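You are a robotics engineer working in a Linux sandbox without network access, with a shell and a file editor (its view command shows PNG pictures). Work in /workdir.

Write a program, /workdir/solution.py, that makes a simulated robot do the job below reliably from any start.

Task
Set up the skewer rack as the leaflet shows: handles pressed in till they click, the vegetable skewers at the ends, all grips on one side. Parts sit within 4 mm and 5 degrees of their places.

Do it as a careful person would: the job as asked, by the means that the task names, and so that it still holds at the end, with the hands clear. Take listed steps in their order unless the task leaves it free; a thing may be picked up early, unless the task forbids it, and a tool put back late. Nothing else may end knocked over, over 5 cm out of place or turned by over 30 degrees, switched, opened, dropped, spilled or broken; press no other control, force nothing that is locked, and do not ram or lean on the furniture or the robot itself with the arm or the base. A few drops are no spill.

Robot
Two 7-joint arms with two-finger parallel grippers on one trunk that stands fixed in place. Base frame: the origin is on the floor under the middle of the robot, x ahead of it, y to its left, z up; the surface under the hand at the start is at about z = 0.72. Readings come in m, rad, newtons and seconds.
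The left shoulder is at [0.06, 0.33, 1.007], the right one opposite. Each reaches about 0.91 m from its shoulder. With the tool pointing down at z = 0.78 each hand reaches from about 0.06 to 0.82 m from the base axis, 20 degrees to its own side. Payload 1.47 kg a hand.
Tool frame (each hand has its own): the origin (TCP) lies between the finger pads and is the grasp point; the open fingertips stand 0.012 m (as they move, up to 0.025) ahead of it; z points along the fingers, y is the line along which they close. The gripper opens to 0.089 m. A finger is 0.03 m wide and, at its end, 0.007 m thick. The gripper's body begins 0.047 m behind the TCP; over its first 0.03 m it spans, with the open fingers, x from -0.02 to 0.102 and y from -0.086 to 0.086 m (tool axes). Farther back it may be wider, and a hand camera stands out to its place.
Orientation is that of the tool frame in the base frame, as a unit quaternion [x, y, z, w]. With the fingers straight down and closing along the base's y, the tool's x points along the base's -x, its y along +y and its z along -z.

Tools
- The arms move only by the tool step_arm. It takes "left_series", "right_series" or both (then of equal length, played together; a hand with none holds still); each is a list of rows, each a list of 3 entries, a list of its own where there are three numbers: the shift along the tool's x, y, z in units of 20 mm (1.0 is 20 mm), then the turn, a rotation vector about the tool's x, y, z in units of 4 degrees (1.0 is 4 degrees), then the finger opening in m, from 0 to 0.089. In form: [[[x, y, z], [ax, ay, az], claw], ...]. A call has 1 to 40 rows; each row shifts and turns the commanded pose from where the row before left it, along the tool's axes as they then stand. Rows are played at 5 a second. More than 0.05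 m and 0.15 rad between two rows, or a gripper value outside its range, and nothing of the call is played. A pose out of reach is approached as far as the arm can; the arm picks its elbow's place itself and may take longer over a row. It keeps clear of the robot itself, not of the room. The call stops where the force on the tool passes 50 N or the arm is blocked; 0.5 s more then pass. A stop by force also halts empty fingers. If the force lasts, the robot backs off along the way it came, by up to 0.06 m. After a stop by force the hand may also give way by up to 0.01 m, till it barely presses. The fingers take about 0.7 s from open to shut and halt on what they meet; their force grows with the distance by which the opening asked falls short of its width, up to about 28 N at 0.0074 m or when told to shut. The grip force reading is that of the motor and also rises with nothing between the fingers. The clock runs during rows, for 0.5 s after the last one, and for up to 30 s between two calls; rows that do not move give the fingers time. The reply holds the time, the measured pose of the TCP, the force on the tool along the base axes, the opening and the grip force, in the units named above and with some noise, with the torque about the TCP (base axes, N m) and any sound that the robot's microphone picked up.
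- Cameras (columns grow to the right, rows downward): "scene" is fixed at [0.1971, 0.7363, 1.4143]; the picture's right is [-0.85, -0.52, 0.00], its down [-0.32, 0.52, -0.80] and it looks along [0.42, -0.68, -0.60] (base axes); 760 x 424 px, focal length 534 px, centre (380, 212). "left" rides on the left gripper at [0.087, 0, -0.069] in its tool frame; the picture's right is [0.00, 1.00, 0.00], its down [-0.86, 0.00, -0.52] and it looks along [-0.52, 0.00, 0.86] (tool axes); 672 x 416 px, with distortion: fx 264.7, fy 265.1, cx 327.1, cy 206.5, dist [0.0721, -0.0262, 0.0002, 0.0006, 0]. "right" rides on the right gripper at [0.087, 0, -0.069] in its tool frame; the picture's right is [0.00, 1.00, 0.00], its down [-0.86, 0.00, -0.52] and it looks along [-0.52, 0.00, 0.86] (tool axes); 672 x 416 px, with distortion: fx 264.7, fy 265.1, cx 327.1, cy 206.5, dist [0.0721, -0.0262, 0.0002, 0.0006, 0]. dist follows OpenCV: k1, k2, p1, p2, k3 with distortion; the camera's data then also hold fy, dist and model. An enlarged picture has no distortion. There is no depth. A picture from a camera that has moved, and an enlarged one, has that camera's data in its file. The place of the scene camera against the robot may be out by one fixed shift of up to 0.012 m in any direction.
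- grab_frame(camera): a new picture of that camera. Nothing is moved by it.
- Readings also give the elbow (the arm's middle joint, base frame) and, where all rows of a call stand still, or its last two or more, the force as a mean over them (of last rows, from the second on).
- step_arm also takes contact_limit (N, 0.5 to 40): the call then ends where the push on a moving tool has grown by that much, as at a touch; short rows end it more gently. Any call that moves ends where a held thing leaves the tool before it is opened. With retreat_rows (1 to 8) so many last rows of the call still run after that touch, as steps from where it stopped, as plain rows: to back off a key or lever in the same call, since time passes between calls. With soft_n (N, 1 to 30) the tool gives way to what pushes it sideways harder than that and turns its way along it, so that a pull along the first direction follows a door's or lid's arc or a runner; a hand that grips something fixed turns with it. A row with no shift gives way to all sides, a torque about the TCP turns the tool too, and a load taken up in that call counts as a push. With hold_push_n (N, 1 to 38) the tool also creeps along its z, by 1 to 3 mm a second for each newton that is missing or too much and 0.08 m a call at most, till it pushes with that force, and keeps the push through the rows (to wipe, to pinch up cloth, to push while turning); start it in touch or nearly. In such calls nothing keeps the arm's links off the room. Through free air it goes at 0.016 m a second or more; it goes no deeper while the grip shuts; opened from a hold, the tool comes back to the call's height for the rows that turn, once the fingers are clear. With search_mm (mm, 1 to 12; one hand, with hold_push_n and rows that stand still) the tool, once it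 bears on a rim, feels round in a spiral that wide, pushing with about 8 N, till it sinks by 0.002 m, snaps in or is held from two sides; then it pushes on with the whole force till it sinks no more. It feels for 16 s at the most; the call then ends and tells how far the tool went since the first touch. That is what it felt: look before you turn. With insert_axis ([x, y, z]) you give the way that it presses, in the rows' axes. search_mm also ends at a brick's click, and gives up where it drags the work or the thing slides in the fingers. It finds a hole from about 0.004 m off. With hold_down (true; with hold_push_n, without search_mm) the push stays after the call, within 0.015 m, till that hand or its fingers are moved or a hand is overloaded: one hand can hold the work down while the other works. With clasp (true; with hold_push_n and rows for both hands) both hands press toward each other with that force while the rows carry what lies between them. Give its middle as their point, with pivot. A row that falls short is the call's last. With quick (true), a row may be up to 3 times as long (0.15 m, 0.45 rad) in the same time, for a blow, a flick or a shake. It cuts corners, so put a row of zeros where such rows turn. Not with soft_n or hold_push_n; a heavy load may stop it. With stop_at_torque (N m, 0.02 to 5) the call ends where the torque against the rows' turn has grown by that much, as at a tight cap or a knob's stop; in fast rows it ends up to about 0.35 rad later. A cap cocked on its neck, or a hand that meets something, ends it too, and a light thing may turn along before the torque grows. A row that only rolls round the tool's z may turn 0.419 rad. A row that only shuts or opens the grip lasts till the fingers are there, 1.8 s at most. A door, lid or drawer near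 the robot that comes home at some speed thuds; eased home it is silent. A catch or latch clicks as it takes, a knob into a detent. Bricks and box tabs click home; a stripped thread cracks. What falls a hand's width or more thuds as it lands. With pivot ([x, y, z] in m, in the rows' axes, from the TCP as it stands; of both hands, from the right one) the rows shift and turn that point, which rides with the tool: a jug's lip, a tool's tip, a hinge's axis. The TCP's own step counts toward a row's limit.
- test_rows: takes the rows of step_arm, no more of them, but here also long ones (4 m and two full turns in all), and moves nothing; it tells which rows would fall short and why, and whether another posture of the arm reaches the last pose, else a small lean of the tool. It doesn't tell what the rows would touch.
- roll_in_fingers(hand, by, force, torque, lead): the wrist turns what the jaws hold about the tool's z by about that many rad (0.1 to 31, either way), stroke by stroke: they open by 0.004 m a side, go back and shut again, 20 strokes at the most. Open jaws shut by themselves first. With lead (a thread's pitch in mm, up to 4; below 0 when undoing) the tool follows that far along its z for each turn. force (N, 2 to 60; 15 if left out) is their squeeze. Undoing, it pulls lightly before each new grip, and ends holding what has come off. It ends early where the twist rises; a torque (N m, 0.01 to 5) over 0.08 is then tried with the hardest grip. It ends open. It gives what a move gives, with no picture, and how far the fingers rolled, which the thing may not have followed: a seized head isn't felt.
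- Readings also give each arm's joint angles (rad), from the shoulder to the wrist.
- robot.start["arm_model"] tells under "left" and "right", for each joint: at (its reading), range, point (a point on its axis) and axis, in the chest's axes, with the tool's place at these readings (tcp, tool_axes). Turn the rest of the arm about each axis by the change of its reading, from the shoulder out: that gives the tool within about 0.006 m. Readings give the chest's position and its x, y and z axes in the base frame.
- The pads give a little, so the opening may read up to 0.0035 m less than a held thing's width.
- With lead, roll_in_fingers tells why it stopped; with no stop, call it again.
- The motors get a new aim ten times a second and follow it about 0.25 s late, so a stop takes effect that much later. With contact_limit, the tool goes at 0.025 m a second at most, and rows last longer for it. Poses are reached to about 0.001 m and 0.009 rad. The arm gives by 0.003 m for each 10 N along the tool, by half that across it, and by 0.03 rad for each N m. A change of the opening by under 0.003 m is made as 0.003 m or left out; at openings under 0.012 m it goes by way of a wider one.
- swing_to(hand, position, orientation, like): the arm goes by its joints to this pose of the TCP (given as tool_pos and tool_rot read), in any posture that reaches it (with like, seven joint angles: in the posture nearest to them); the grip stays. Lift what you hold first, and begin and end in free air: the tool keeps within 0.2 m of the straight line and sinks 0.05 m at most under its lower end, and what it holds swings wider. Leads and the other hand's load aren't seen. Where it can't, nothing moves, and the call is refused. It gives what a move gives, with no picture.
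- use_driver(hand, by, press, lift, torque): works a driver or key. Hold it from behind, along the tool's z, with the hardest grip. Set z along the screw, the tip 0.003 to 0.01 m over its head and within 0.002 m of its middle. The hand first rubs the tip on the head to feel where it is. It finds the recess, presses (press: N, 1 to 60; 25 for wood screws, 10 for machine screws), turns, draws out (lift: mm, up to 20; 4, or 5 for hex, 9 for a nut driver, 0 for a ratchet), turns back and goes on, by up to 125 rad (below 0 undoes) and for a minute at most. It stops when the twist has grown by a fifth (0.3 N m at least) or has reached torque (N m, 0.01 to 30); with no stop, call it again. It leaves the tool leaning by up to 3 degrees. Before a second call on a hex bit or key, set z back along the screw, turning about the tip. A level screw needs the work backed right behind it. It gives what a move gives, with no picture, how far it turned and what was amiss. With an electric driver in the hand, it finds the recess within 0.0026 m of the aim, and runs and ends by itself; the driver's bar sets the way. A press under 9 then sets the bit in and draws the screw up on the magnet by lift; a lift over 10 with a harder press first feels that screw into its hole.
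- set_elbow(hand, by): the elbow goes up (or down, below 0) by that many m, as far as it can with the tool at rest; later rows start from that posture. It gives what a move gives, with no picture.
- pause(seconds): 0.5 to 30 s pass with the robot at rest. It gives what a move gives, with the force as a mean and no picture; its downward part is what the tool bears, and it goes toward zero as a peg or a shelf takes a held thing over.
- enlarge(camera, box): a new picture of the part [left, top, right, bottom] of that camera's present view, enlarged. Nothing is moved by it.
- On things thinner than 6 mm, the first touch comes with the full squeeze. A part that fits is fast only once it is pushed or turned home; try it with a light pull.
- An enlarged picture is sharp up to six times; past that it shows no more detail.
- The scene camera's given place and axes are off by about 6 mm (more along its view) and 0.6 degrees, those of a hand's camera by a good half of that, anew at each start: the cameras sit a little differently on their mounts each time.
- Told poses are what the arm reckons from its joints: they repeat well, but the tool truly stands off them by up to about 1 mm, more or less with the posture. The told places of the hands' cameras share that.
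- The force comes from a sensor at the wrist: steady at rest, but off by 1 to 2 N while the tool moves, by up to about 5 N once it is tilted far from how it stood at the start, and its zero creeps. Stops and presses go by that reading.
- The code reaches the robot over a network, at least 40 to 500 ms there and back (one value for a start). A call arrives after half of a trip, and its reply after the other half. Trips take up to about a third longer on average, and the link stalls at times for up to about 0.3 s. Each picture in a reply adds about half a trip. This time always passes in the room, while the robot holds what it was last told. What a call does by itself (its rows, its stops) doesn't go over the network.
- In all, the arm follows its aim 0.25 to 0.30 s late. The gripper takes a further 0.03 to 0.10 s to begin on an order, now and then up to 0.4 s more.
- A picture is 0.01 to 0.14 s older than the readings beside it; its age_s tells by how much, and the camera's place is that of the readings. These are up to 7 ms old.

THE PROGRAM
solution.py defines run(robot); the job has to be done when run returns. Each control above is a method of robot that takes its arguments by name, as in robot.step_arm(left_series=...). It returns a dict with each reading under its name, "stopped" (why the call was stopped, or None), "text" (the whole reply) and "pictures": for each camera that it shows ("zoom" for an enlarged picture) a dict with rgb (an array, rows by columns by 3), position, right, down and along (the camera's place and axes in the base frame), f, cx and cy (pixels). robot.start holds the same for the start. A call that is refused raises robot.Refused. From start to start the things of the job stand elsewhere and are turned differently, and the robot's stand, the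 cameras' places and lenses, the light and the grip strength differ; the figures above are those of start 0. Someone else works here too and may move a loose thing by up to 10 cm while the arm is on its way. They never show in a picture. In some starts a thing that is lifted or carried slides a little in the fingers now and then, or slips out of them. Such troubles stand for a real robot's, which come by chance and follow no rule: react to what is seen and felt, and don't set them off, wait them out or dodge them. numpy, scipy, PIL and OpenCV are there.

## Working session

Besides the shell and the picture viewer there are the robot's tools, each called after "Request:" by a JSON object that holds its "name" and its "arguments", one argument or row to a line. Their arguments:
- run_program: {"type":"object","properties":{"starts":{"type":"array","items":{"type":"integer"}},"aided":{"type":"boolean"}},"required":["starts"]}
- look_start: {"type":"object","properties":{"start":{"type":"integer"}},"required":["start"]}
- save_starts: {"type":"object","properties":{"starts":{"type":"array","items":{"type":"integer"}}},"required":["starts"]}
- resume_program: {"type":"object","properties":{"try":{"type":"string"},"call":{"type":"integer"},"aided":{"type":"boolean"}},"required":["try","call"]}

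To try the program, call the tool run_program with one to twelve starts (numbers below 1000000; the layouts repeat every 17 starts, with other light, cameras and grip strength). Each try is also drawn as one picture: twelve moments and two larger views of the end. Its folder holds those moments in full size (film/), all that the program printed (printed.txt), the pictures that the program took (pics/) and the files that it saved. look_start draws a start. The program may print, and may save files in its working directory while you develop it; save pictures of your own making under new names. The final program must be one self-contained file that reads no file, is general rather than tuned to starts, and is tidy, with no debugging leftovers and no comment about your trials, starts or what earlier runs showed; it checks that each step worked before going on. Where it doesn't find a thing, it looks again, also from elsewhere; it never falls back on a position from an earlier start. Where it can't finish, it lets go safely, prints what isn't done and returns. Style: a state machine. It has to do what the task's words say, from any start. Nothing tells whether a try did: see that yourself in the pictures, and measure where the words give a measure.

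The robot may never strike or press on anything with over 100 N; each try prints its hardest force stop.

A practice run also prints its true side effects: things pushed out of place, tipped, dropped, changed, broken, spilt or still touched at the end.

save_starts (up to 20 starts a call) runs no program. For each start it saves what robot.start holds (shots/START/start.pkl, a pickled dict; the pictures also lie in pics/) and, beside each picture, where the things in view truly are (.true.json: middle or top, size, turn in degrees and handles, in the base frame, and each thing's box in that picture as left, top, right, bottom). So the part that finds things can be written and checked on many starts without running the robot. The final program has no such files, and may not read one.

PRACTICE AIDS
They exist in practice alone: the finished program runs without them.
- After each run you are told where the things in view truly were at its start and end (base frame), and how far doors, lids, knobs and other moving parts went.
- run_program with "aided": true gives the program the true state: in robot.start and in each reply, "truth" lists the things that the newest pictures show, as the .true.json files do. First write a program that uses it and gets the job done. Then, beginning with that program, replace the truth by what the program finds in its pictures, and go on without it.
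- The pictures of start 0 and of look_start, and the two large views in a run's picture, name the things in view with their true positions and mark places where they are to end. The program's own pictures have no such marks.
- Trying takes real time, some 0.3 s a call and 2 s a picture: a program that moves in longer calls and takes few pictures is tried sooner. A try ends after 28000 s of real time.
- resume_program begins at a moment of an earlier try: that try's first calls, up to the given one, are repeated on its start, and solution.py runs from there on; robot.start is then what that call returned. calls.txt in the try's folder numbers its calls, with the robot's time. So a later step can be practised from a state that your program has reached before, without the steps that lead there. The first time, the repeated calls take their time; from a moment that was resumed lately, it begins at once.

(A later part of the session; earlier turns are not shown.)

```bash
cd /workdir; cat build.sh; wc -l src/* dev/wrap.py solution.py; cat src/a_geom.py src/b_arm.py
```

```text
#!/bin/sh
cd /workdir
cat src/a_geom.py src/b_arm.py src/c_dims.py src/d1_view.py src/d2_fit.py src/e_plan.py src/e2_views.py src/f_bench.py src/g_job.py > /tmp/all.py
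python - "$1" <<'P'
import re,sys
s=open('/tmp/all.py').read()
s=re.sub(r'\n+(# -{20})',r'\n\n\n\1',s)
if sys.argv[1]=='dev': s+=open('dev/wrap.py').read()
open('solution.py','w').write(s); compile(s,'solution.py','exec'); print(s.count('\n'),'lines')
P
    89 src/a_geom.py
   156 src/b_arm.py
   229 src/c_dims.py
   187 src/d1_view.py
    88 src/d2_fit.py
    48 src/e2_views.py
    94 src/e_plan.py
   169 src/f_bench.py
   364 src/g_job.py
    57 dev/wrap.py
  1487 solution.py
  2968 total
"""Sets up the skewer rack: drip pan, rails, handles, lamb skewers, vegetable skewers.

The hand cameras find every thing by fitting a model of its edges and colours to their pictures.
One hand carries a part while the other watches from the side. Lengths are in metres, angles in
radians, and a pose is a 4 x 4 matrix.
"""
import functools
import itertools
from dataclasses import dataclass

import cv2
import numpy as np
from scipy.spatial.transform import Rotation

TABLE = 0.72
UP = np.array([0.0, 0.0, 1.0])
DEG = np.pi / 180


class Setback(Exception):
    """A step did not work out."""


# ---------------------------------------------------------------------------------------- poses

def pose(x=0.0, y=0.0, z=0.0, yaw=0.0, pitch=0.0, roll=0.0):
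    result = np.eye(4)
    result[:3, :3] = Rotation.from_euler("ZYX", [yaw, pitch, roll]).as_matrix()
    result[:3, 3] = x, y, z
    return result


def step(vector):
    """The pose of a shift and a rotation vector, or the poses of a table of them."""
    result = np.tile(np.eye(4), vector.shape[:-1] + (1, 1))
    result[..., :3, :3] = Rotation.from_rotvec(vector[..., 3:]).as_matrix()
    result[..., :3, 3] = vector[..., :3]
    return result


def between(start, end):
    """The shift and rotation vector that lead from one pose to another, in the first one's axes."""
    relative = inverse(start) @ end
    return np.r_[relative[:3, 3], Rotation.from_matrix(relative[:3, :3]).as_rotvec()]


def inverse(frame):
    result = np.eye(4)
    result[:3, :3] = frame[:3, :3].T
    result[:3, 3] = -frame[:3, :3].T @ frame[:3, 3]
    return result


def apply(frame, points):
    return np.asarray(points, float) @ frame[:3, :3].T + frame[:3, 3]


def shifted(frame, offset):
    result = frame.copy()
    result[:3, 3] += offset
    return result


def raised(frame, height):
    return shifted(frame, height * UP)


def heading(frame):
    return np.arctan2(frame[1, 0], frame[0, 0])


def footprint(frame):
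    """The level pose on the table right under a pose."""
    return pose(frame[0, 3], frame[1, 3], TABLE, heading(frame))


def unit(vectors):
    return vectors / np.maximum(np.linalg.norm(vectors, axis=-1, keepdims=True), 1e-12)


def near_angle(angle, centre=0.0):
    """The same angle, within half a turn of the centre."""
    return (angle - centre + np.pi) % (2 * np.pi) - np.pi + centre


def length(vector):
    return float(np.linalg.norm(vector))


# ----------------------------------------------------------------------------------------- arms

POINTING_DOWN = np.diag([-1.0, 1.0, -1.0])
WIDE_OPEN = 0.089
FINGERTIP = 0.025        # ahead of the TCP
PAD_HALF_WIDTH = 0.015
FINGER_THICKNESS = 0.007
WRIST_BEHIND = 0.2467    # the wrist lies this far behind the TCP ...
WRIST_ASIDE = 0.076      # ... and this far toward the shoulder
FULL_STRETCH = 0.638     # from shoulder to wrist
WRIST_TURN = 148 * DEG   # either way from the middle of its range
CLEAR_HEIGHT = TABLE + 0.108
HAND_OUTLINE = np.array([[0, 0.03, 0.025], [0, -0.03, 0.025], [0.11, 0, -0.05], [0.11, 0, -0.11], [0, 0.08, -0.06],
                         [0, -0.08, -0.06], [-0.05, 0, -0.12], [-0.05, 0, -0.25], [0.05, 0, -0.25]])


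def lean_and_yaw(frame):
    """Splits a tool's orientation into a lean from the vertical and a turn about it."""
    axis = np.cross(-UP, frame[:3, 2])
    lean = unit(axis) * np.arctan2(length(axis), -frame[2, 2])
    return lean, heading(Rotation.from_rotvec(-lean).as_matrix() @ frame[:3, :3] @ POINTING_DOWN)


def tool_pose(position, lean, yaw):
    result = step(np.r_[position, lean]) @ pose(yaw=yaw)
    result[:3, :3] = result[:3, :3] @ POINTING_DOWN
    return result


class Arm:
    """One arm: its latest readings, what it can reach, and its moves."""

    def __init__(self, robot, side):
        self.robot, self.side = robot, side
        self.sign = 1 if side == "left" else -1
        self.shoulder = np.array([0.06, 0.33 * self.sign, 1.007])
        self.read(robot.start)
        self.opening = min(self.width, WIDE_OPEN)
        self.clicked = False

    def read(self, reply):
        self.pose = np.eye(4)
        self.pose[:3, :3] = Rotation.from_quat(reply[f"{self.side}_tool_rot"]).as_matrix()
        self.pose[:3, 3] = reply[f"{self.side}_tool_pos"]
        self.width = reply[f"{self.side}_width"]
        self.force = np.array(reply.get(f"{self.side}_mean force", reply[f"{self.side}_wrist_force"]))
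        self.wrist_angle = reply[f"{self.side}_joint angles"][6]
        self.elbow = np.array(reply[f"{self.side}_elbow"])

    def bearing(self, frame):
        """The direction from the shoulder to the wrist, seen from above."""
        span = frame[:3, 3] - WRIST_BEHIND * frame[:3, 2] - self.shoulder
        return np.arctan2(span[1], span[0])

    def stretch(self, frame):
        """The distance from the shoulder to the wrist."""
        axis = frame[:3, 2]
        span = frame[:3, 3] - WRIST_BEHIND * axis - self.shoulder
        return length(span - WRIST_ASIDE * unit(span - axis * (span @ axis)))

    def twist(self, frame):
        """How far the last joint stands from the middle of its range."""
        return near_angle(lean_and_yaw(frame)[1] - self.bearing(frame) - np.pi)

    def strain(self, frame):
        """Nothing for a comfortable pose, 1 at a limit of the arm and endless beyond."""
        stretch, twist = self.stretch(frame), abs(self.twist(frame))
        if not 0.22 < stretch < FULL_STRETCH or twist > WRIST_TURN:
            return np.inf
        return max(0.0, 1 - (FULL_STRETCH - stretch) / 0.04) ** 2 + max(0.0, 1 - (WRIST_TURN - twist) / 0.6) ** 2

    def path(self, goals, stride, swing=0.14):
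        """The poses that lead through the goals, turning the way that the wrist allows."""
        poses = [self.pose]
        lean, yaw = lean_and_yaw(self.pose)
        yaw = near_angle(yaw, self.bearing(self.pose) + np.pi + self.sign * self.wrist_angle)
        for goal in goals:
            goal_lean, goal_yaw = lean_and_yaw(goal)
            slight = abs(near_angle(goal_yaw - yaw)) < 20 * DEG
            goal_yaw = near_angle(goal_yaw, yaw if slight else self.bearing(goal) + np.pi)
            start = np.r_[poses[-1][:3, 3], lean, yaw]
            change = np.r_[goal[:3, 3], goal_lean, goal_yaw] - start
            count = int(np.ceil(max(length(change[:3]) / stride, (length(change[3:6]) + abs(change[6])) / swing, 1)))
            shares = np.r_[0.4, np.ones(count - 1), 0.6] if count > 2 else np.ones(count)
            for done in np.cumsum(shares) / shares.sum():
                point = start + change * done
                poses.append(tool_pose(point[:3], point[3:6], point[6]))
            lean, yaw = goal_lean, goal_yaw
        return poses

    def rows(self, goals, stride, swing=0.14):
        moves = [between(*pair) for pair in itertools.pairwise(self.path(goals, stride, swing))]
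        return [[(move[:3] / 0.02).tolist(), (move[3:] / (4 * DEG)).tolist(), self.opening] for move in moves]

    def route(self, goal, load=()):
        """The goals that take the hand, and the points of its load, over everything on the table."""
        outline = np.vstack([HAND_OUTLINE, *load])
        droop = max(frame[2, 3] - apply(frame, outline)[:, 2].min() for frame in self.path([goal], 0.2, 0.3))
        height = CLEAR_HEIGHT + droop
        above = [raised(frame, height - frame[2, 3]) for frame in (self.pose, goal) if frame[2, 3] < height - 0.004]
        return above + [goal]

    def still(self, count):
        return [[[0.0] * 3, [0.0] * 3, self.opening]] * count

    def play(self, rows, **options):
        """Plays the rows and returns why they were stopped, or None."""
        for first in range(0, len(rows), 40):
            reply = self.robot.step_arm(**{f"{self.side}_series": rows[first:first + 40]}, **options)
            self.read(reply)
            self.clicked |= any(word in str(reply.get("heard", "")) for word in ("snap", "click"))
            if reply["stopped"]:
                return reply["stopped"]
        return None

    def can_go(self, *goals):
        """Asks the robot whether the arm gets through the goals."""
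        rows = self.rows(goals, stride=0.25, swing=0.6)
        try:
            return "every row is in reach" in self.robot.test_rows(**{f"{self.side}_series": rows[:40]})["text"]
        except self.robot.Refused:
            return False

    def go(self, *goals, stride=0.04, slack=0.012):
        """Moves through free air and comes to rest."""
        for remaining in (goals, goals[-1:]):
            stopped = self.play(self.rows(remaining, stride) + self.still(1))
            if stopped:
                raise Setback(f"the {self.side} arm stopped: {stopped}")
            if length(self.pose[:3, 3] - goals[-1][:3, 3]) < slack:
                return
        raise Setback(f"the {self.side} arm fell short of {goals[-1][:3, 3].round(3)}")

    def travel(self, goal, load=(), **options):
        self.go(*self.route(goal, load), **options)

    def settle(self, goal, points):
        """Trims the pose till the points, which ride with the tool, are right above where they should be."""
        for _ in range(3):
            if np.linalg.norm((apply(self.pose, points) - apply(goal, points))[:, :2], axis=1).max() < 0.0007:
                return
            self.go(self.pose @ step(0.7 * between(self.pose, goal)))

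    def feel(self, goal, limit=3.0, stride=0.005):
        """Moves slowly and tells whether something was touched on the way."""
        return self.play(self.rows([goal], stride), contact_limit=limit) is not None

    def nudge(self, offset, stride=0.004):
        """Shifts the arm's aim, whatever is in the way, and waits for a steady reading of the force."""
        stopped = self.play(self.rows([shifted(self.pose, offset)], stride) + self.still(2))
        if stopped:
            raise Setback(f"the {self.side} arm stopped: {stopped}")

    def grip(self, opening):
        self.opening = opening
        self.play(self.still(1))
```

```bash
cd /workdir; cat src/c_dims.py src/d1_view.py
```

```text
# ---------------------------------------------------------------------------------------- parts
# The frame of a part lies in the middle of its foot, with x along it. That of a skewer lies in
# the middle of its grip, with x toward the tip.

BASE = (0.116, 0.082, 0.022)      # half length, half width, height
EAR = (0.140, 0.042)              # half length over the ears, half width of an ear
RECESS = (0.104, 0.060, 0.008)    # half length, half width, height of its floor
SLOT_Y = 0.071
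HOLE = (0.128, 0.030)
PAN = (0.102, 0.058, 0.026)
RAIL = (0.108, 0.0015, 0.060)
NOTCHES = (-0.085, -0.051, -0.017, 0.017, 0.051, 0.085)
HANDLE_GRIP_HEIGHT = 0.068        # above the tips of the pins
FOOD = (0.049, 0.160)             # from the middle of a skewer's grip
SKEWER_TIP = 0.202

# What tells an edge (any contrast, warmer inside, darker inside) or a surface in a picture.
CONTRAST, WARMER, DARKER, RED, WOOD, GREENS, BROWN, BLACK, GREY = range(9)
COLOURS = {RED: ((-14, 16), (0.22, 2), (0.12, 2)),     # hue, saturation, brightness
           WOOD: ((25, 64), (0.2, 2), (0.25, 2)),
           GREENS: ((60, 115), (0.35, 2), (0.12, 2)),
           BROWN: ((15, 32), (0.27, 2), (0.1, 0.78)),
           BLACK: ((-360, 360), (-1, 0.22), (-1, 0.45)),
           GREY: ((-360, 360), (-1, 0.2), (0.25, 2))}
X, Y, Z = np.eye(3)
CORNER, MARKING, ROUND = np.cos(45 * DEG), 0.0, -1.0


class Model:
    """What a thing looks like: points on its edges, coloured points, and boxes that hide things.

    An edge is a thin rod. It shows where its outline faces within a spread of its outward direction.
    """

    def __init__(self, period=np.pi):
        self.period = period               # of its looks, as it turns on the table
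        self.edges = np.zeros((0, 13))     # point, tangent, outward, radius, spread, cue, scatter
        self.patches = np.zeros((0, 4))    # point, cue
        self.boxes = np.zeros((0, 2, 3))

    def edge(self, start, end, cue, outward=Z, spread=CORNER, radius=0.0, scatter=0.0003, spacing=0.005):
        start, end = np.array(start, float), np.array(end, float)
        count = max(1, round(length(end - start) / spacing))
        points = start + np.outer((np.arange(count) + 0.5) / count, end - start)
        common = np.r_[unit(end - start), unit(np.array(outward, float)), radius, spread, cue, scatter]
        self.edges = np.vstack([self.edges, np.c_[points, np.tile(common, (count, 1))]])

    def rod(self, start, end, radius, cue, **options):
        self.edge(start, end, cue, spread=ROUND, radius=radius, **options)

    def ring(self, centre, axis, size, cue, facing, count=12, **options):
        """A circle; facing tells whether it is the upper (1) or lower (-1) rim of a disc, or flat (0)."""
        first = unit(np.cross(axis, (0.1, 1.0, 0.2)))
        for angle in np.arange(count) * 2 * np.pi / count:
            radial = np.cos(angle) * first + np.sin(angle) * np.cross(axis, first)
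            point, half = centre + size * radial, 1e-4 * np.cross(axis, radial)
            self.edge(point - half, point + half, cue, radial + facing * axis, CORNER if facing else MARKING, **options)

    def prism(self, corners, low, high, cue, radius=0.0, **options):
        """An upright solid over a counter-clockwise polygon, with edges rounded by the radius."""
        corners = np.c_[corners, np.zeros(len(corners))]
        sides = unit(np.roll(corners, -1, 0) - corners)
        normals = np.cross(sides, Z)
        for index, (start, end) in enumerate(zip(corners, np.roll(corners, -1, 0))):
            inset, trim = radius * normals[index], radius * sides[index]
            for level, facing in ((low + radius, -1), (high - radius, 1)):
                self.edge(start - inset + trim + level * Z, end - inset - trim + level * Z, cue,
                          normals[index] + facing * Z, radius=radius, **options)
            if np.cross(sides[index - 1], sides[index])[2] > 0.9:
                outward = normals[index - 1] + normals[index]
                self.edge(start - radius * outward + (low + radius) * Z, start - radius * outward + (high - radius) * Z,
                          cue, outward, radius=radius, **options)

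    def box(self, low, high):
        self.boxes = np.concatenate([self.boxes, np.sort([low, high], axis=0)[None]])

    def paint(self, xs, ys, zs, cue):
        self.patches = np.vstack([self.patches, [(*point, cue) for point in itertools.product(xs, ys, zs)]])

    def include(self, other, frame):
        """Adds another model, shifted and turned by right angles."""
        turn, edges = frame[:3, :3].T, other.edges
        self.edges = np.vstack([self.edges, np.c_[apply(frame, edges[:, :3]), edges[:, 3:6] @ turn, edges[:, 6:9] @ turn, edges[:, 9:]]])
        self.patches = np.vstack([self.patches, np.c_[apply(frame, other.patches[:, :3]), other.patches[:, 3]]])
        self.boxes = np.concatenate([self.boxes, np.sort(apply(frame, other.boxes), axis=1)])
        return self

    def corners(self):
        """The corners of a box around the thing."""
        low = (self.edges[:, :3] - self.edges[:, 9:10]).min(axis=0)
        high = (self.edges[:, :3] + self.edges[:, 9:10]).max(axis=0)
        return np.array(list(itertools.product(*zip(low, high))))


def rectangle(x, y, half_length, half_width):
    return np.array([(1, -1), (1, 1), (-1, 1), (-1, -1)]) * (half_length, half_width) + (x, y)


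def base_model():
    model, (body, width, top) = Model(), BASE
    half = np.array([(body, -width), (body, -EAR[1]), (EAR[0], -EAR[1]), EAR, (body, EAR[1]), (body, width)])
    model.prism(np.vstack([half, -half]), 0, top, WARMER, radius=0.0015, spacing=0.007)
    model.box((-body, -width, 0), (body, width, RECESS[2]))
    for side in (-1, 1):
        model.box((-body, side * RECESS[1], 0), (body, side * width, top))
        model.box((side * RECESS[0], -width, 0), (side * body, width, top))
        model.box((side * body, -EAR[1], 0), (side * EAR[0], EAR[1], top))
        model.paint(np.linspace(-0.1, 0.1, 12), [side * 0.078], [top], RED)
        model.paint([side * 0.11, side * 0.134], np.linspace(-0.02, 0.02, 3), [top], RED)
        for other in (-1, 1):
            model.ring(np.array([side * HOLE[0], other * HOLE[1], top - 0.0008]), Z, 0.0033, DARKER, 0, count=8)
    model.paint(np.linspace(-0.08, 0.08, 5), np.linspace(-0.04, 0.04, 3), [RECESS[2]], RED)
    return model


def holder_model():
    model = Model(period=2 * np.pi)
    model.prism(rectangle(0, 0, 0.116, 0.070), 0, 0.006, WARMER, radius=0.001, spacing=0.008)
    model.box((-0.116, -0.070, 0), (0.116, 0.070, 0.006))
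    blocks = [(0, y, 0.116, 0.011) for y in (0.002, 0.057)] + [(x, -0.056, 0.042, 0.012) for x in (-0.06, 0.06)]
    for x, y, half_length, half_width in blocks:
        model.prism(rectangle(x, y, half_length, half_width), 0, 0.020, CONTRAST, radius=0.001, spacing=0.01)
        model.box((x - half_length, y - half_width, 0), (x + half_length, y + half_width, 0.020))
        model.paint(x + np.linspace(-0.9, 0.9, 6) * half_length, y + np.array([-0.007, 0.007]), [0.020], WOOD)
    model.paint(np.linspace(-0.105, 0.105, 6), (-0.026, 0.03), [0.006], WOOD)
    return model


def pan_model():
    model, (long, wide, top), bend, wall = Model(), PAN, 0.010, 0.0007
    for angle in np.arange(4) * np.pi / 2:
        outward, along = np.round(pose(yaw=angle)[:3, :2].T)
        reach, half = abs(outward @ PAN), abs(along @ PAN) - bend
        middle = (reach - wall) * outward + (top - wall) * Z
        model.rod(middle - half * along, middle + half * along, wall, CONTRAST, scatter=0.0006, spacing=0.008)
        foot = (reach - 0.005) * outward + 0.005 * Z
        model.edge(foot - half * along, foot + half * along, CONTRAST, outward - Z, radius=0.005,
                   scatter=0.001, spacing=0.016)
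        floor = (reach - 0.007) * outward + 0.003 * Z
        model.edge(floor - half * along, floor + half * along, CONTRAST, outward, MARKING, scatter=0.002, spacing=0.016)
        model.box(reach * outward - half * along, (reach - 0.002) * outward + half * along + top * Z)
        centre = middle + half * along - (bend - wall) * outward
        arc = [centre + (bend - wall) * (np.cos(turn) * outward + np.sin(turn) * along) for turn in np.linspace(0, np.pi / 2, 4)]
        for start, end in itertools.pairwise(arc):
            model.rod(start, end, wall, CONTRAST, scatter=0.0008)
    model.box((-long, -wide, 0), (long, wide, 0.003))
    model.paint(np.linspace(-0.08, 0.08, 5), np.linspace(-0.04, 0.04, 3), [0.003], GREY)
    return model


def rail_model():
    model, (long, half, top) = Model(), RAIL
    notch = [(0.007, 0), (0.0034, -0.0036), (0.0034, -0.011), (-0.0034, -0.011), (-0.0034, -0.0036), (-0.007, 0)]
    outline = [(-long, 0), (long, 0), (long, top)]
    outline += [(x + dx, top + dz) for x in NOTCHES[::-1] for dx, dz in notch] + [(-long, top)]
    outline = np.array([(x, 0, z) for x, z in outline])
    for start, end in zip(outline, np.roll(outline, -1, 0)):
        outward = np.cross(Y, unit(end - start))
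        for face in (-half * Y, half * Y):
            if outward[2] > 0.5:
                model.edge(start + face, end + face, CONTRAST, face, MARKING, spacing=0.007)
            else:
                model.edge(start + face, end + face, CONTRAST, outward + unit(face), spacing=0.004 + 0.016 * abs(outward[2]))
    model.box((-long, -half, 0), (long, half, top - 0.011))
    return model


def handle_model():
    model, top, bend = Model(), HANDLE_GRIP_HEIGHT, 0.008
    model.rod((-0.019, 0, top), (0.019, 0, top), 0.008, DARKER, spacing=0.004)
    model.box((-0.021, -0.0065, top - 0.0065), (0.021, 0.0065, top + 0.0065))
    model.paint(np.linspace(-0.017, 0.017, 6), [0], [top + 0.007], BLACK)
    for side in (-1, 1):
        foot = side * HOLE[1] * X
        model.ring(np.array([side * 0.018, 0, top]), side * X, 0.005, DARKER, 1, radius=0.003, scatter=0.0005)
        model.rod(foot + 0.002 * Z, foot + 0.012 * Z, 0.003, CONTRAST, spacing=0.004)
        model.rod(foot + 0.017 * Z, foot + (top - bend) * Z, 0.003, CONTRAST, spacing=0.004)
        model.ring(foot + 0.013 * Z, Z, 0.006, CONTRAST, -1)
        model.ring(foot + 0.0155 * Z, Z, 0.006, CONTRAST, 1)
        model.box(foot + (-0.0028, -0.0028, 0), foot + (0.0028, 0.0028, top - bend))
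        model.box(foot + (-0.0052, -0.0052, 0.0125), foot + (0.0052, 0.0052, 0.016))
        arc = [foot + (side * bend * (np.cos(turn) - 1), 0, top + bend * (np.sin(turn) - 1)) for turn in np.linspace(0, np.pi / 3, 3)]
        for start, end in itertools.pairwise(arc):
            model.rod(start, end, 0.003, CONTRAST, scatter=0.0006)
    return model


def skewer_model(colour, pitch, slice_width):
    model = Model(period=2 * np.pi)
    model.rod(-0.018 * X, 0.018 * X, 0.006, WARMER, spacing=0.004)
    model.box((-0.020, -0.005, -0.005), (0.020, 0.005, 0.005))
    model.paint(np.linspace(-0.016, 0.016, 9), [0], [0.005], BROWN)
    for side in (-1, 1):
        model.ring(side * 0.018 * X, side * X, 0.004, WARMER, 1, radius=0.002)
        for start, end in ((0.023, FOOD[0] - 0.003), (FOOD[1] + 0.004, SKEWER_TIP - 0.010)):
            model.edge((start, side * 0.0025, 0), (end, side * 0.0025, 0), CONTRAST, side * Y, MARKING, scatter=0.0006)
    food = Model()
    food.prism(rectangle(np.mean(FOOD), 0, np.ptp(FOOD) / 2, 0.011), -0.011, 0.011, WARMER, radius=0.004, scatter=0.0015)
    model.include(food, pose())
    model.box((FOOD[0], -0.010, -0.010), (FOOD[1], 0.010, 0.010))
    model.paint(np.mean(FOOD) + pitch * np.arange(-1.5, 2), (-0.005, 0, 0.005), [0.010], colour)
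    for index, side, (face, along) in itertools.product((-1, 0, 1), (-1, 1), ((Y, Z), (-Y, Z), (Z, Y), (-Z, Y))):
        middle = (np.mean(FOOD) + index * pitch + side * slice_width / 2) * X + 0.0097 * face
        model.edge(middle - 0.007 * along, middle + 0.007 * along, CONTRAST, X, MARKING, scatter=0.001, spacing=0.007)
    return model


def hand_model(width, with_camera):
    """Only the boxes of a gripper, for what it hides."""
    model, tip = Model(), FINGERTIP + 0.001 - 1.55 * width ** 2
    for side in (-1, 1):
        model.box((-0.017, side * (width / 2 - 0.001), tip - 0.042), (0.017, side * (width / 2 + 0.010), tip))
        model.box((-0.019, side * width / 2, -0.06), (0.019, side * (width / 2 + 0.019), tip - 0.028))
        model.box((-0.020, -side * 0.002, -0.10), (0.020, side * (width / 2 + 0.042), -0.042))
    if with_camera:
        model.box((-0.040, -0.052, -0.32), (0.040, 0.052, -0.06))
        model.box((0.070, -0.021, -0.108), (0.120, 0.021, -0.057))
        model.box((0.030, -0.009, -0.18), (0.110, 0.009, -0.09))
    return model


MODELS = {"base": base_model(), "holder": holder_model(), "pan": pan_model(), "rail": rail_model(),
          "handle": handle_model(), "lamb": skewer_model(RED, 0.030, 0.0075),
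          "vegetable": skewer_model(GREENS, 0.031, 0.012)}
STOWED = {"rail": [pose(0, y, 0.006) for y in (0.002, 0.057)],       # where the holder keeps its parts
          "handle": [pose(x, -0.056, 0.007) for x in (-0.06, 0.06)]}


# ------------------------------------------------------------------------------------- pictures

def doubt(shift, turn):
    """How far a pose may be off along and about its three axes, from millimetres and degrees."""
    return np.maximum(np.r_[np.ones(3) * shift / 1000, np.ones(3) * turn * DEG], 1e-6)


SURE = doubt(0, 0)


class Body:
    """A thing, where it is believed to be, and how far that may be off, turning about a pivot."""

    def __init__(self, model, frame, spread=SURE, pivot=(0, 0, 0)):
        self.model, self.pose, self.guess = model, frame, frame
        self.spread, self.pivot = spread, pose(*pivot)

    def corners(self):
        return apply(self.pose, self.model.corners)

    def departure(self):
        return between(self.guess @ self.pivot, self.pose @ self.pivot)

    def moved(self, vector):
        return self.pose @ self.pivot @ step(vector) @ inverse(self.pivot)

    def leverage(self, points, normals):
        """How far each kind of move carries the points along their normals."""
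        local = inverse(self.pose @ self.pivot)
        normals = normals @ local[:3, :3].T
        return np.c_[normals, np.cross(apply(local, points), normals)]


def hidden(points, eye, bodies):
    """Which of the points lie behind a box of the bodies, seen from the eye."""
    result = np.zeros(len(points), bool)
    for body in bodies:
        local = inverse(body.pose)
        starts, end = apply(local, points)[:, None], apply(local, eye)
        rays = np.where(abs(end - starts) < 1e-9, 1e-9, end - starts)
        enter = (body.model.boxes[:, 0] + 0.0009 - starts) / rays
        leave = (body.model.boxes[:, 1] - 0.0009 - starts) / rays
        first, last = np.minimum(enter, leave).max(axis=2), np.maximum(enter, leave).min(axis=2)
        result |= (np.maximum(first, 0) < np.minimum(last, 1)).any(axis=1)
    return result


def ramp(values, low, high):
    return np.clip((values - low) / (high - low), 0, 1)


def blurred(image, sigma):
    return cv2.GaussianBlur(image, (0, 0), sigma)


def slopes(image):
    return np.dstack([cv2.Sobel(image, cv2.CV_32F, 1, 0), cv2.Sobel(image, cv2.CV_32F, 0, 1)]) / 8


def sample(image, pixels):
    """The image's values at a table of pixels; nothing outside it."""
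    return np.atleast_3d(cv2.remap(image, pixels.astype(np.float32), None, cv2.INTER_LINEAR))


class View:
    """A picture without distortion, the camera that took it, and the hands that may be in the way."""

    def __init__(self, picture, mount, hands):
        self.told = np.eye(4)
        self.told[:3, :3] = Rotation.from_matrix(np.c_[picture["right"], picture["down"], picture["along"]]).as_matrix()
        self.told[:3, 3] = picture["position"]
        self.mount, self.slip, self.hands = mount, Body(None, np.eye(4)), hands
        self.focal, self.centre = picture["f"], np.array([picture["cx"], picture["cy"]])
        self.rgb = blurred(np.asarray(picture["rgb"], np.float32) / 255, 0.7)
        self.size = np.array(self.rgb.shape[1::-1])
        total = self.rgb.sum(axis=2)
        self.darkness = -np.sqrt(total)
        self.warmth = 2 * (self.rgb[..., 0] - self.rgb[..., 2]) / (total + 0.25)
        self.slopes = np.dstack([slopes(self.warmth), slopes(self.darkness)])
        self.cache = {}

    @property
    def pose(self):
        """The told pose, corrected for how the camera sits and for how the arm stood."""
        return self.told @ self.mount.pose @ self.slip.pose

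    def project(self, points):
        """The pixels of the points, and the size of a pixel there."""
        local = apply(inverse(self.pose), points)
        size = np.maximum(local[..., 2], 1e-3) / self.focal
        return local[..., :2] / size[..., None] + self.centre, size

    def shows(self, points, bodies):
        pixels, size = self.project(points)
        inside = ((pixels > 3) & (pixels < self.size - 4)).all(axis=1) & (size * self.focal > 0.02)
        inside[inside] = ~hidden(points[inside], self.pose[:3, 3], [*bodies, *self.hands])
        return inside

    def outline(self, body):
        """The points of a body's edges that face the right way, their outward normals, cues and scatters."""
        edges, turn = body.model.edges, body.pose[:3, :3].T
        axes, tangents = apply(body.pose, edges[:, :3]), edges[:, 3:6] @ turn
        across = np.cross(tangents, unit(self.pose[:3, 3] - axes))
        clear = np.tile(np.linalg.norm(across, axis=1) > 0.25, 2)
        edges, axes, normals = np.tile(edges, (2, 1)), np.tile(axes, (2, 1)), unit(np.vstack([across, -across]))
        keep = clear & (np.sum(normals * (edges[:, 6:9] @ turn), axis=1) > edges[:, 10] - 1e-3)
        return (axes + edges[:, 9:10] * normals)[keep], normals[keep], edges[keep, 11].astype(int), edges[keep, 12]

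    def directions(self, normals):
        """The normals of edges as they lie in the picture."""
        return unit(normals @ self.pose[:3, :2])

    def measure(self, body, bodies, reach):
        """Looks across a body's visible outline for the nearest clear edges.

        Gives the outline's points and normals, the edges' distances and clearness, and the noise.
        """
        outline = self.outline(body)
        points, normals, cues, scatter = (values[self.shows(outline[0], bodies)] for values in outline)
        if not len(points):
            return points, normals, scatter, scatter, scatter
        pixel = self.project(points)[1]
        noise = np.hypot(scatter, 0.5 * pixel)
        reach = np.maximum(reach, 3 * noise)
        count = int(np.clip(1.4 * np.max(reach / pixel), 6, 60))
        steps, stride = np.arange(-count - 1, count + 2), reach / count
        values = sample(self.slopes, self.project(points[:, None] + (stride[:, None] * steps)[..., None] * normals[:, None])[0])
        direction = self.directions(normals)[:, None]
        warmer, darker = -np.sum(values[..., :2] * direction, axis=2), -np.sum(values[..., 2:] * direction, axis=2)
        response = np.choose(cues[:, None], [np.hypot(warmer, darker), warmer, darker])
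        before, middle, after = response[:, :-2], response[:, 1:-1], response[:, 2:]
        peaks = np.where((middle >= before) & (middle > after), np.maximum(middle, 0), 0)
        best = np.arange(len(points)), np.argmax(np.sqrt(peaks) * np.exp(-(steps[1:-1] / count) ** 2), axis=1)
        fraction = (after - before)[best] / np.maximum(2 * (2 * middle - before - after)[best], 1e-9)
        distance = (steps[1:-1][best[1]] + np.clip(fraction, -0.5, 0.5)) * stride
        return points, normals, distance, ramp(peaks[best], 0.006, 0.025), noise

    def evidence(self, cue, blur):
        """A map of where a cue shows: an edge's direction, doubled if its sign is unknown, or a colour."""
        if (cue, blur) not in self.cache:
            if blur:
                found = blurred(self.evidence(cue, 0), blur) * (max(1, blur / 1.5) if cue < RED else 1)
            elif cue in COLOURS:
                hsv = cv2.cvtColor(self.rgb, cv2.COLOR_RGB2HSV)
                hsv[..., 0] = (hsv[..., 0] + 180) % 360 - 180
                (low, high), soft = np.array(COLOURS[cue], np.float32).T, np.array([4, 0.07, 0.07], np.float32)
                found = np.dstack([ramp(np.minimum(hsv - low, high - hsv) / soft, -1, 1).min(axis=2)] * 2)
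            else:
                warmer, darker = np.moveaxis(-self.slopes.view(np.complex64), 2, 0)
                found = [warmer ** 2 + darker ** 2, warmer, darker][cue]
                found = found / (abs(found) + [0.02 ** 2, 0.02, 0.02][cue])
                found = np.dstack([found.real, found.imag])
            self.cache[cue, blur] = found
        return self.cache[cue, blur]

    def witnesses(self, body, bodies, count):
        """Points of a body that the picture should show, their cues and weights, and the share in sight.

        An edge's weight holds its direction as a complex number. Rare directions and colours weigh more.
        """
        points, normals, cues, _ = self.outline(body)
        shown = np.flatnonzero(self.shows(points, bodies) if bodies else np.ones(len(points)))
        share = len(shown) / len(points)
        shown = shown[np.linspace(0, len(shown) - 1, min(count, len(shown))).astype(int)]
        directions = self.directions(normals[shown]) @ (1, 1j)
        rarity = 1 / (np.sum(np.outer(directions, directions.conj()).real ** 8, axis=1) + 0.1 * len(shown))
        patches = apply(body.pose, body.model.patches[:, :3])
        seen = self.shows(patches, [other for other in bodies if other is not body]) if bodies else slice(None)
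        colours = body.model.patches[seen, 3].astype(int)
        tints = 1 / (np.sum(colours[:, None] == colours, axis=1) + 2)
        tints *= 0.3 / max(tints.sum(), 0.6)
        directions *= np.where(cues[shown] == CONTRAST, directions, 1) * rarity * (1 - tints.sum()) / max(rarity.sum(), 1e-9)
        return np.vstack([points[shown], patches[seen]]), np.r_[cues[shown], colours], np.r_[directions, tints], share

    def likeness(self, body, bodies, frames, blur, count=120):
        """How well the picture shows a body at each of the frames near its pose, and the share in sight."""
        points, cues, weights, share = self.witnesses(body, bodies, count)
        points = np.c_[apply(inverse(body.pose), points), np.ones(len(points))]
        local = (inverse(self.pose) @ frames)[:, :3].astype(np.float32) @ points.T.astype(np.float32)
        pixels = np.moveaxis(self.focal * local[:, :2] / np.maximum(local[:, 2:], 1e-3), 1, 2) + self.centre.astype(np.float32)
        blur = np.clip(2.0 ** np.round(np.log2(blur / self.project(body.corners().mean(axis=0))[1])), 1, 16)
        scores = np.zeros(len(frames))
        for cue in np.unique(cues):
            values, weight = sample(self.evidence(cue, blur), pixels[:, cues == cue]), weights[cues == cue]
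            size = abs(weight)
            scores += np.minimum(values[..., 0] * (weight.real / size) + values[..., 1] * (weight.imag / size), 1) @ size
        return scores, share
```

```bash
cd /workdir; cat src/d2_fit.py src/e_plan.py src/e2_views.py
```

```text
# -------------------------------------------------------------------------------------- fitting

EDGE_KINSHIP = 8.0    # so many neighbouring points of an edge tell no more than one


def fit(views, bodies, others=(), reaches=(0.002, 0.001, 0.001), cameras=()):
    """Moves the bodies and cameras, within their doubts, till the outlines lie on the pictures' edges."""
    unknowns = [*bodies, *cameras]
    columns = {body: slice(6 * index, 6 * index + 6) for index, body in enumerate(unknowns)}
    spread = np.concatenate([body.spread for body in unknowns])
    for reach in reaches:
        tables = []
        for view, body in itertools.product(views, bodies):
            points, normals, distance, clearness, noise = view.measure(body, [*bodies, *others], reach)
            rates = np.zeros((len(points), len(spread)))
            rates[:, columns[body]] = body.leverage(points, normals)
            for part in (view.mount, view.slip):
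                if part in columns:
                    rates[:, columns[part]] = -Body(None, view.pose).leverage(points, normals)
            tables.append((rates * spread, distance, clearness, noise))
        rates, distance, clearness, noise = map(np.concatenate, zip(*tables))
        departure = np.concatenate([body.departure() for body in unknowns]) / spread
        change = np.zeros(len(spread))
        for slack in reach * np.array([1.0, 0.5, 0.25, 0.12]):
            misfit = (distance - rates @ change) / np.maximum(1.5 * noise, slack)
            weights = clearness / (1 + misfit ** 2) ** 2 / noise ** 2 / EDGE_KINSHIP
            knowledge = rates.T @ (rates * weights[:, None]) + np.eye(len(spread))
            change = np.linalg.solve(knowledge, rates.T @ (weights * distance) - departure)
        for body in unknowns:
            body.pose = body.moved((change * spread)[columns[body]])


def likeness(views, body, others, frames, blur):
    """How well the pictures together show a body at each of the frames, and how much of it they show."""
    scores, shares = zip(*(view.likeness(body, [body, *others], frames, blur) for view in views))
    return np.array(shares) @ np.array(scores) / max(sum(shares), 1e-9), max(shares)


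def support(views, body, others=()):
    """How well the pictures bear out a body's pose; nothing if they show too little of it."""
    scores, share = likeness(views, body, others, body.pose[None], 0.0005)
    return scores[0] * ramp(share, 0.05, 0.15)


def home_in(views, body, others=()):
    """Tries poses all over a body's doubt, then ever closer around the best, and moves it to the very best."""
    random = np.random.default_rng(0)
    lever = np.linalg.norm(np.cross(body.model.corners[:, None] - body.pivot[:3, 3], np.eye(3)), axis=2).max(axis=0)
    moves = np.vstack([np.zeros(6), random.normal(size=(1200, 6)) * body.spread])
    for blur in (0.003, 0.002, 0.001, 0.0007):
        scores = likeness(views, body, others, body.moved(moves), blur)[0] - 0.004 * np.sum((moves / body.spread) ** 2, axis=1)
        best = moves[np.argsort(-scores)[:30]]
        jitter = np.minimum(body.spread, blur / np.r_[1.5, 1.5, 1.5, lever])
        moves = np.vstack([best, np.repeat(best, 20, axis=0) + random.normal(size=(600, 6)) * jitter])
    body.pose = body.moved(best[0])


def sweep(view, model, attitude, centre, radius, count):
    """The places and headings around a centre at which a picture best shows a thing, best first."""
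    corners = apply(attitude, model.corners)
    middle = corners.mean(axis=0) * (1, 1, 0)
    line = np.arange(-radius, radius, 0.006)
    offsets = np.array([(x, y, 0, 0, 0, 0) for x in line for y in line if np.hypot(x, y) < radius])
    offsets = offsets[view.shows(offsets[:, :3] + (*centre[:2], TABLE), [])]
    found, period = [], model.period if attitude[2, 2] > 0.9 else 2 * np.pi
    for yaw in np.arange(0, period, 0.009 / np.linalg.norm((corners - middle)[:, :2], axis=1).max()) if len(offsets) else ():
        body = Body(model, pose(*centre[:2], TABLE, yaw) @ shifted(attitude, -middle))
        frames = step(offsets) @ body.pose
        scores = view.likeness(body, [], frames, 0.005, count=60)[0]
        found += [(scores[index], frames[index]) for index in np.argsort(-scores)[:8 * count]]
    best = []
    for _, frame in sorted(found, key=lambda entry: -entry[0]):
        if len(best) < count and all(gap(model, frame, other) > 0.025 for other in best):
            best.append(frame)
    return best


def gap(model, first, second):
    """How far the corners of a thing lie apart at most between two of its poses."""
    return np.linalg.norm(apply(first, model.corners) - apply(second, model.corners), axis=1).max()


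def refine(views, model, frame, spread, others=(), pivot=(0, 0, 0)):
    """The body near a frame that fits the pictures best, and how well they bear it out."""
    body = Body(model, frame, spread, pivot)
    home_in(views, body, others)
    fit(views, [body], others)
    return body, support(views, body, others)
# -------------------------------------------------------------------------- how to hold a part

def wall_hold(x, y, top, depth, flip, pitch):
    """The tool's pose on an upright wall; the pads' lowest corner is this deep below its top."""
    frame = pose(x, y, top - depth + PAD_HALF_WIDTH * abs(np.sin(pitch)), flip, 0, np.pi)
    return frame @ pose(x=0.4 * depth * np.sin(pitch), pitch=pitch) @ pose(z=-FINGERTIP)


def bar_hold(x, z, overlap, flip, pitch, roll):
    """The tool's pose on a level bar; the fingertips reach this far past its axis."""
    return pose(x, 0, z, flip, 0, np.pi + roll) @ pose(pitch=pitch) @ pose(z=overlap - FINGERTIP)


def holds(kind):
    """The ways to hold a part, as (cost, pose of the tool in the part's frame)."""
    flips, found = (0.0, np.pi), []
    if kind == "pan":
        for side, flip, pitch, x in itertools.product((-1, 1), flips, range(0, 45, 5), (0, 0.02, 0.04)):
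            depth = 0.017 + 0.005 * np.sin(pitch * DEG)
            hold = wall_hold(-x * np.cos(flip), side * 0.057, PAN[2], depth, flip, pitch * DEG)
            found.append(((pitch / 25) ** 2 + (x / 0.025) ** 2, hold))
    elif kind == "rail":
        for flip, pitch in itertools.product(flips, range(-10, 40, 5)):
            found.append(((pitch / 20) ** 2, wall_hold(0, 0, RAIL[2], 0.029, flip, pitch * DEG)))
    elif kind == "handle":
        for flip, pitch, roll in itertools.product(flips, range(-10, 25, 5), range(-30, 35, 5)):
            hold = bar_hold(0, HANDLE_GRIP_HEIGHT, 0.019, flip, pitch * DEG, roll * DEG)
            found.append(((pitch / 15) ** 2 + (roll / 15) ** 2, hold))
    else:
        for pitch, roll in itertools.product(range(0, 20, 4), range(-16, 20, 4)):
            overlap = 0.009 - PAD_HALF_WIDTH * np.sin(pitch * DEG) - 0.018 * abs(np.sin(roll * DEG))
            if overlap > 0.0038:
                found.append(((pitch / 12) ** 2 + (roll / 12) ** 2, bar_hold(0.002, 0, overlap, 0, pitch * DEG, roll * DEG)))
    return sorted(found, key=lambda entry: entry[0])


def base_holds():
    """The ways to take the base by one of its walls."""
    sides = [wall_hold(0, y, BASE[2], 0.011, flip, pitch * DEG)
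             for y, flip, pitch in itertools.product((-SLOT_Y, SLOT_Y), (0, np.pi), (0, 10))]
    ends = [pose(x, yaw=np.pi / 2) @ wall_hold(0, 0, BASE[2], 0.011, flip, 0)
            for x, flip in itertools.product((-0.122, 0.122), (0, np.pi))]
    return sides + ends


def leaflet_steps(base, left, right):
    """The parts in the leaflet's order, each with the poses on the base that it may have.

    Of two like parts the far one comes first, and the skewers' grips face the right arm.
    """
    def far_first(points, arm):
        return sorted(points, key=lambda point: -length(apply(base, point) - arm.shoulder))

    floor, flips = RECESS[2], (0, np.pi)
    steps = [("pan", [pose(0, 0, floor, flip) for flip in flips])]
    for point in far_first([(0, -SLOT_Y, floor), (0, SLOT_Y, floor)], left):
        steps.append(("rail", [pose(*point, flip) for flip in flips]))
    for point in far_first([(-HOLE[0], 0, 0.009), (HOLE[0], 0, 0.009)], left):
        steps.append(("handle", [pose(*point, flip - np.pi / 2) for flip in flips]))
    side = far_first([-Y, Y], right)[1][1]
    for kind, notches in (("lamb", NOTCHES[1:-1]), ("vegetable", (NOTCHES[0], NOTCHES[-1]))):
        for point in far_first([(x, side * 0.103, 0.058) for x in notches], right):
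            steps.append((kind, [pose(*point, -side * np.pi / 2)]))
    return steps


def effort(arm, frame):
    """The strain of working at a pose and just above it."""
    return max(arm.strain(frame), arm.strain(raised(frame, 0.08)))


def crowding(hand, frame, obstacles):
    """A cost for how many points of the obstacles, and of the table, lie within the hand at a pose."""
    points = apply(inverse(frame), obstacles)[:, None]
    inside = ((points > hand.boxes[:, 0] - 0.001) & (points < hand.boxes[:, 1] + 0.001)).all(axis=2).any(axis=1)
    lowest = min(apply(frame, list(itertools.product(*box.T)))[:, 2].min() for box in hand.boxes)
    return np.sqrt(inside.sum()) + 1000 * max(0.0, TABLE - lowest)


def best_plan(arm, kind, opening, source, places, around_source, around_places):
    """The hold that best takes a part from its source to one of the places, and that place's index."""
    hand, plans = hand_model(opening, with_camera=True), []
    for cost, hold in holds(kind):
        grasp = source @ hold
        cost += effort(arm, grasp)
        if np.isfinite(cost) and grasp[2, 2] < -0.5:
            cost += crowding(hand, grasp, around_source)
            for index, place in enumerate(places):
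                strain = effort(arm, place @ hold) + 0.1 * abs(arm.twist(place @ hold) - arm.twist(grasp))
                if np.isfinite(strain):
                    plans.append((cost + strain + crowding(hand, place @ hold, around_places), hold, index))
    return min(plans, key=lambda plan: plan[0])[1:] if plans else None


# ------------------------------------------------------------------------------ where to look from

CAMERA_PLACE = np.array([0.087, 0.0, -0.069])    # in the tool's frame
CAMERA_AXES = np.array([[0, 1, 0], [-0.856, 0, -0.517], [-0.517, 0, 0.856]]).T
SIGHT_ANGLE = 22 * DEG                           # from the tool's z to the middle of what the fingers leave free
SIGHT = np.array([-np.sin(SIGHT_ANGLE), 0.0, np.cos(SIGHT_ANGLE)])


def sighted(orientation, target, distance):
    """The tool's pose, turned as given, from which its camera has the target in clear sight."""
    frame = orientation.copy()
    frame[:3, 3] = target - orientation[:3, :3] @ (CAMERA_PLACE + distance * SIGHT)
    return frame


def view_from_above(arm, target, distance, twist, lean=0.0):
    """A pose that looks down on the target, leaning outward no more than the reach needs."""
    span = target - arm.shoulder
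    bearing = np.arctan2(span[1], span[0])
    across = np.array([np.sin(bearing), -np.cos(bearing), 0.0])
    for angle in np.arange(lean, 56 * DEG, 5 * DEG):
        frame = sighted(tool_pose(target, across * angle, bearing + np.pi + twist), target, distance)
        if arm.strain(frame) < 0.6:
            return frame
    raise Setback(f"the {arm.side} arm cannot look at that place")


def side_views(arm, work, along):
    """Poses that watch, from the arm's own side, a tool at work on a part lying along a direction; best first."""
    target = np.r_[work[:2, 3], TABLE + 0.045]
    worker = apply(work, np.vstack([HAND_OUTLINE, np.zeros(3)]))
    found = []
    for azimuth, elevation, spin in itertools.product(range(40, 170, 10), (40, 48), range(-180, 180, 20)):
        azimuth, elevation = arm.sign * azimuth * DEG, elevation * DEG
        level = pose(yaw=azimuth + np.pi, pitch=elevation, roll=spin * DEG)
        frame = sighted(level @ pose(pitch=-np.pi / 2 - SIGHT_ANGLE) @ pose(roll=np.pi), target, 0.32)
        outline = apply(frame, HAND_OUTLINE)
        wrist = frame[:3, 3] - WRIST_BEHIND * frame[:3, 2]
        room = np.linalg.norm(outline[:, None, :2] - worker[None, :, :2], axis=2).min()
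        if (outline[:, 2].min() < CLEAR_HEIGHT + 0.015 or outline[:, 0].max() > 0.8 or room < 0.09
                or arm.sign * wrist[1] < 0.15 or arm.stretch(frame) < 0.28):
            continue
        end_on = abs(np.cos(azimuth) * along[0] + np.sin(azimuth) * along[1])
        swing = abs(arm.twist(frame) - arm.twist(arm.pose))
        found.append((4 * end_on ** 4 + arm.strain(frame) + 0.3 * abs(np.sin(spin * DEG)) + 0.1 * swing, frame))
    return [frame for cost, frame in sorted(found, key=lambda entry: entry[0]) if np.isfinite(cost)]
```

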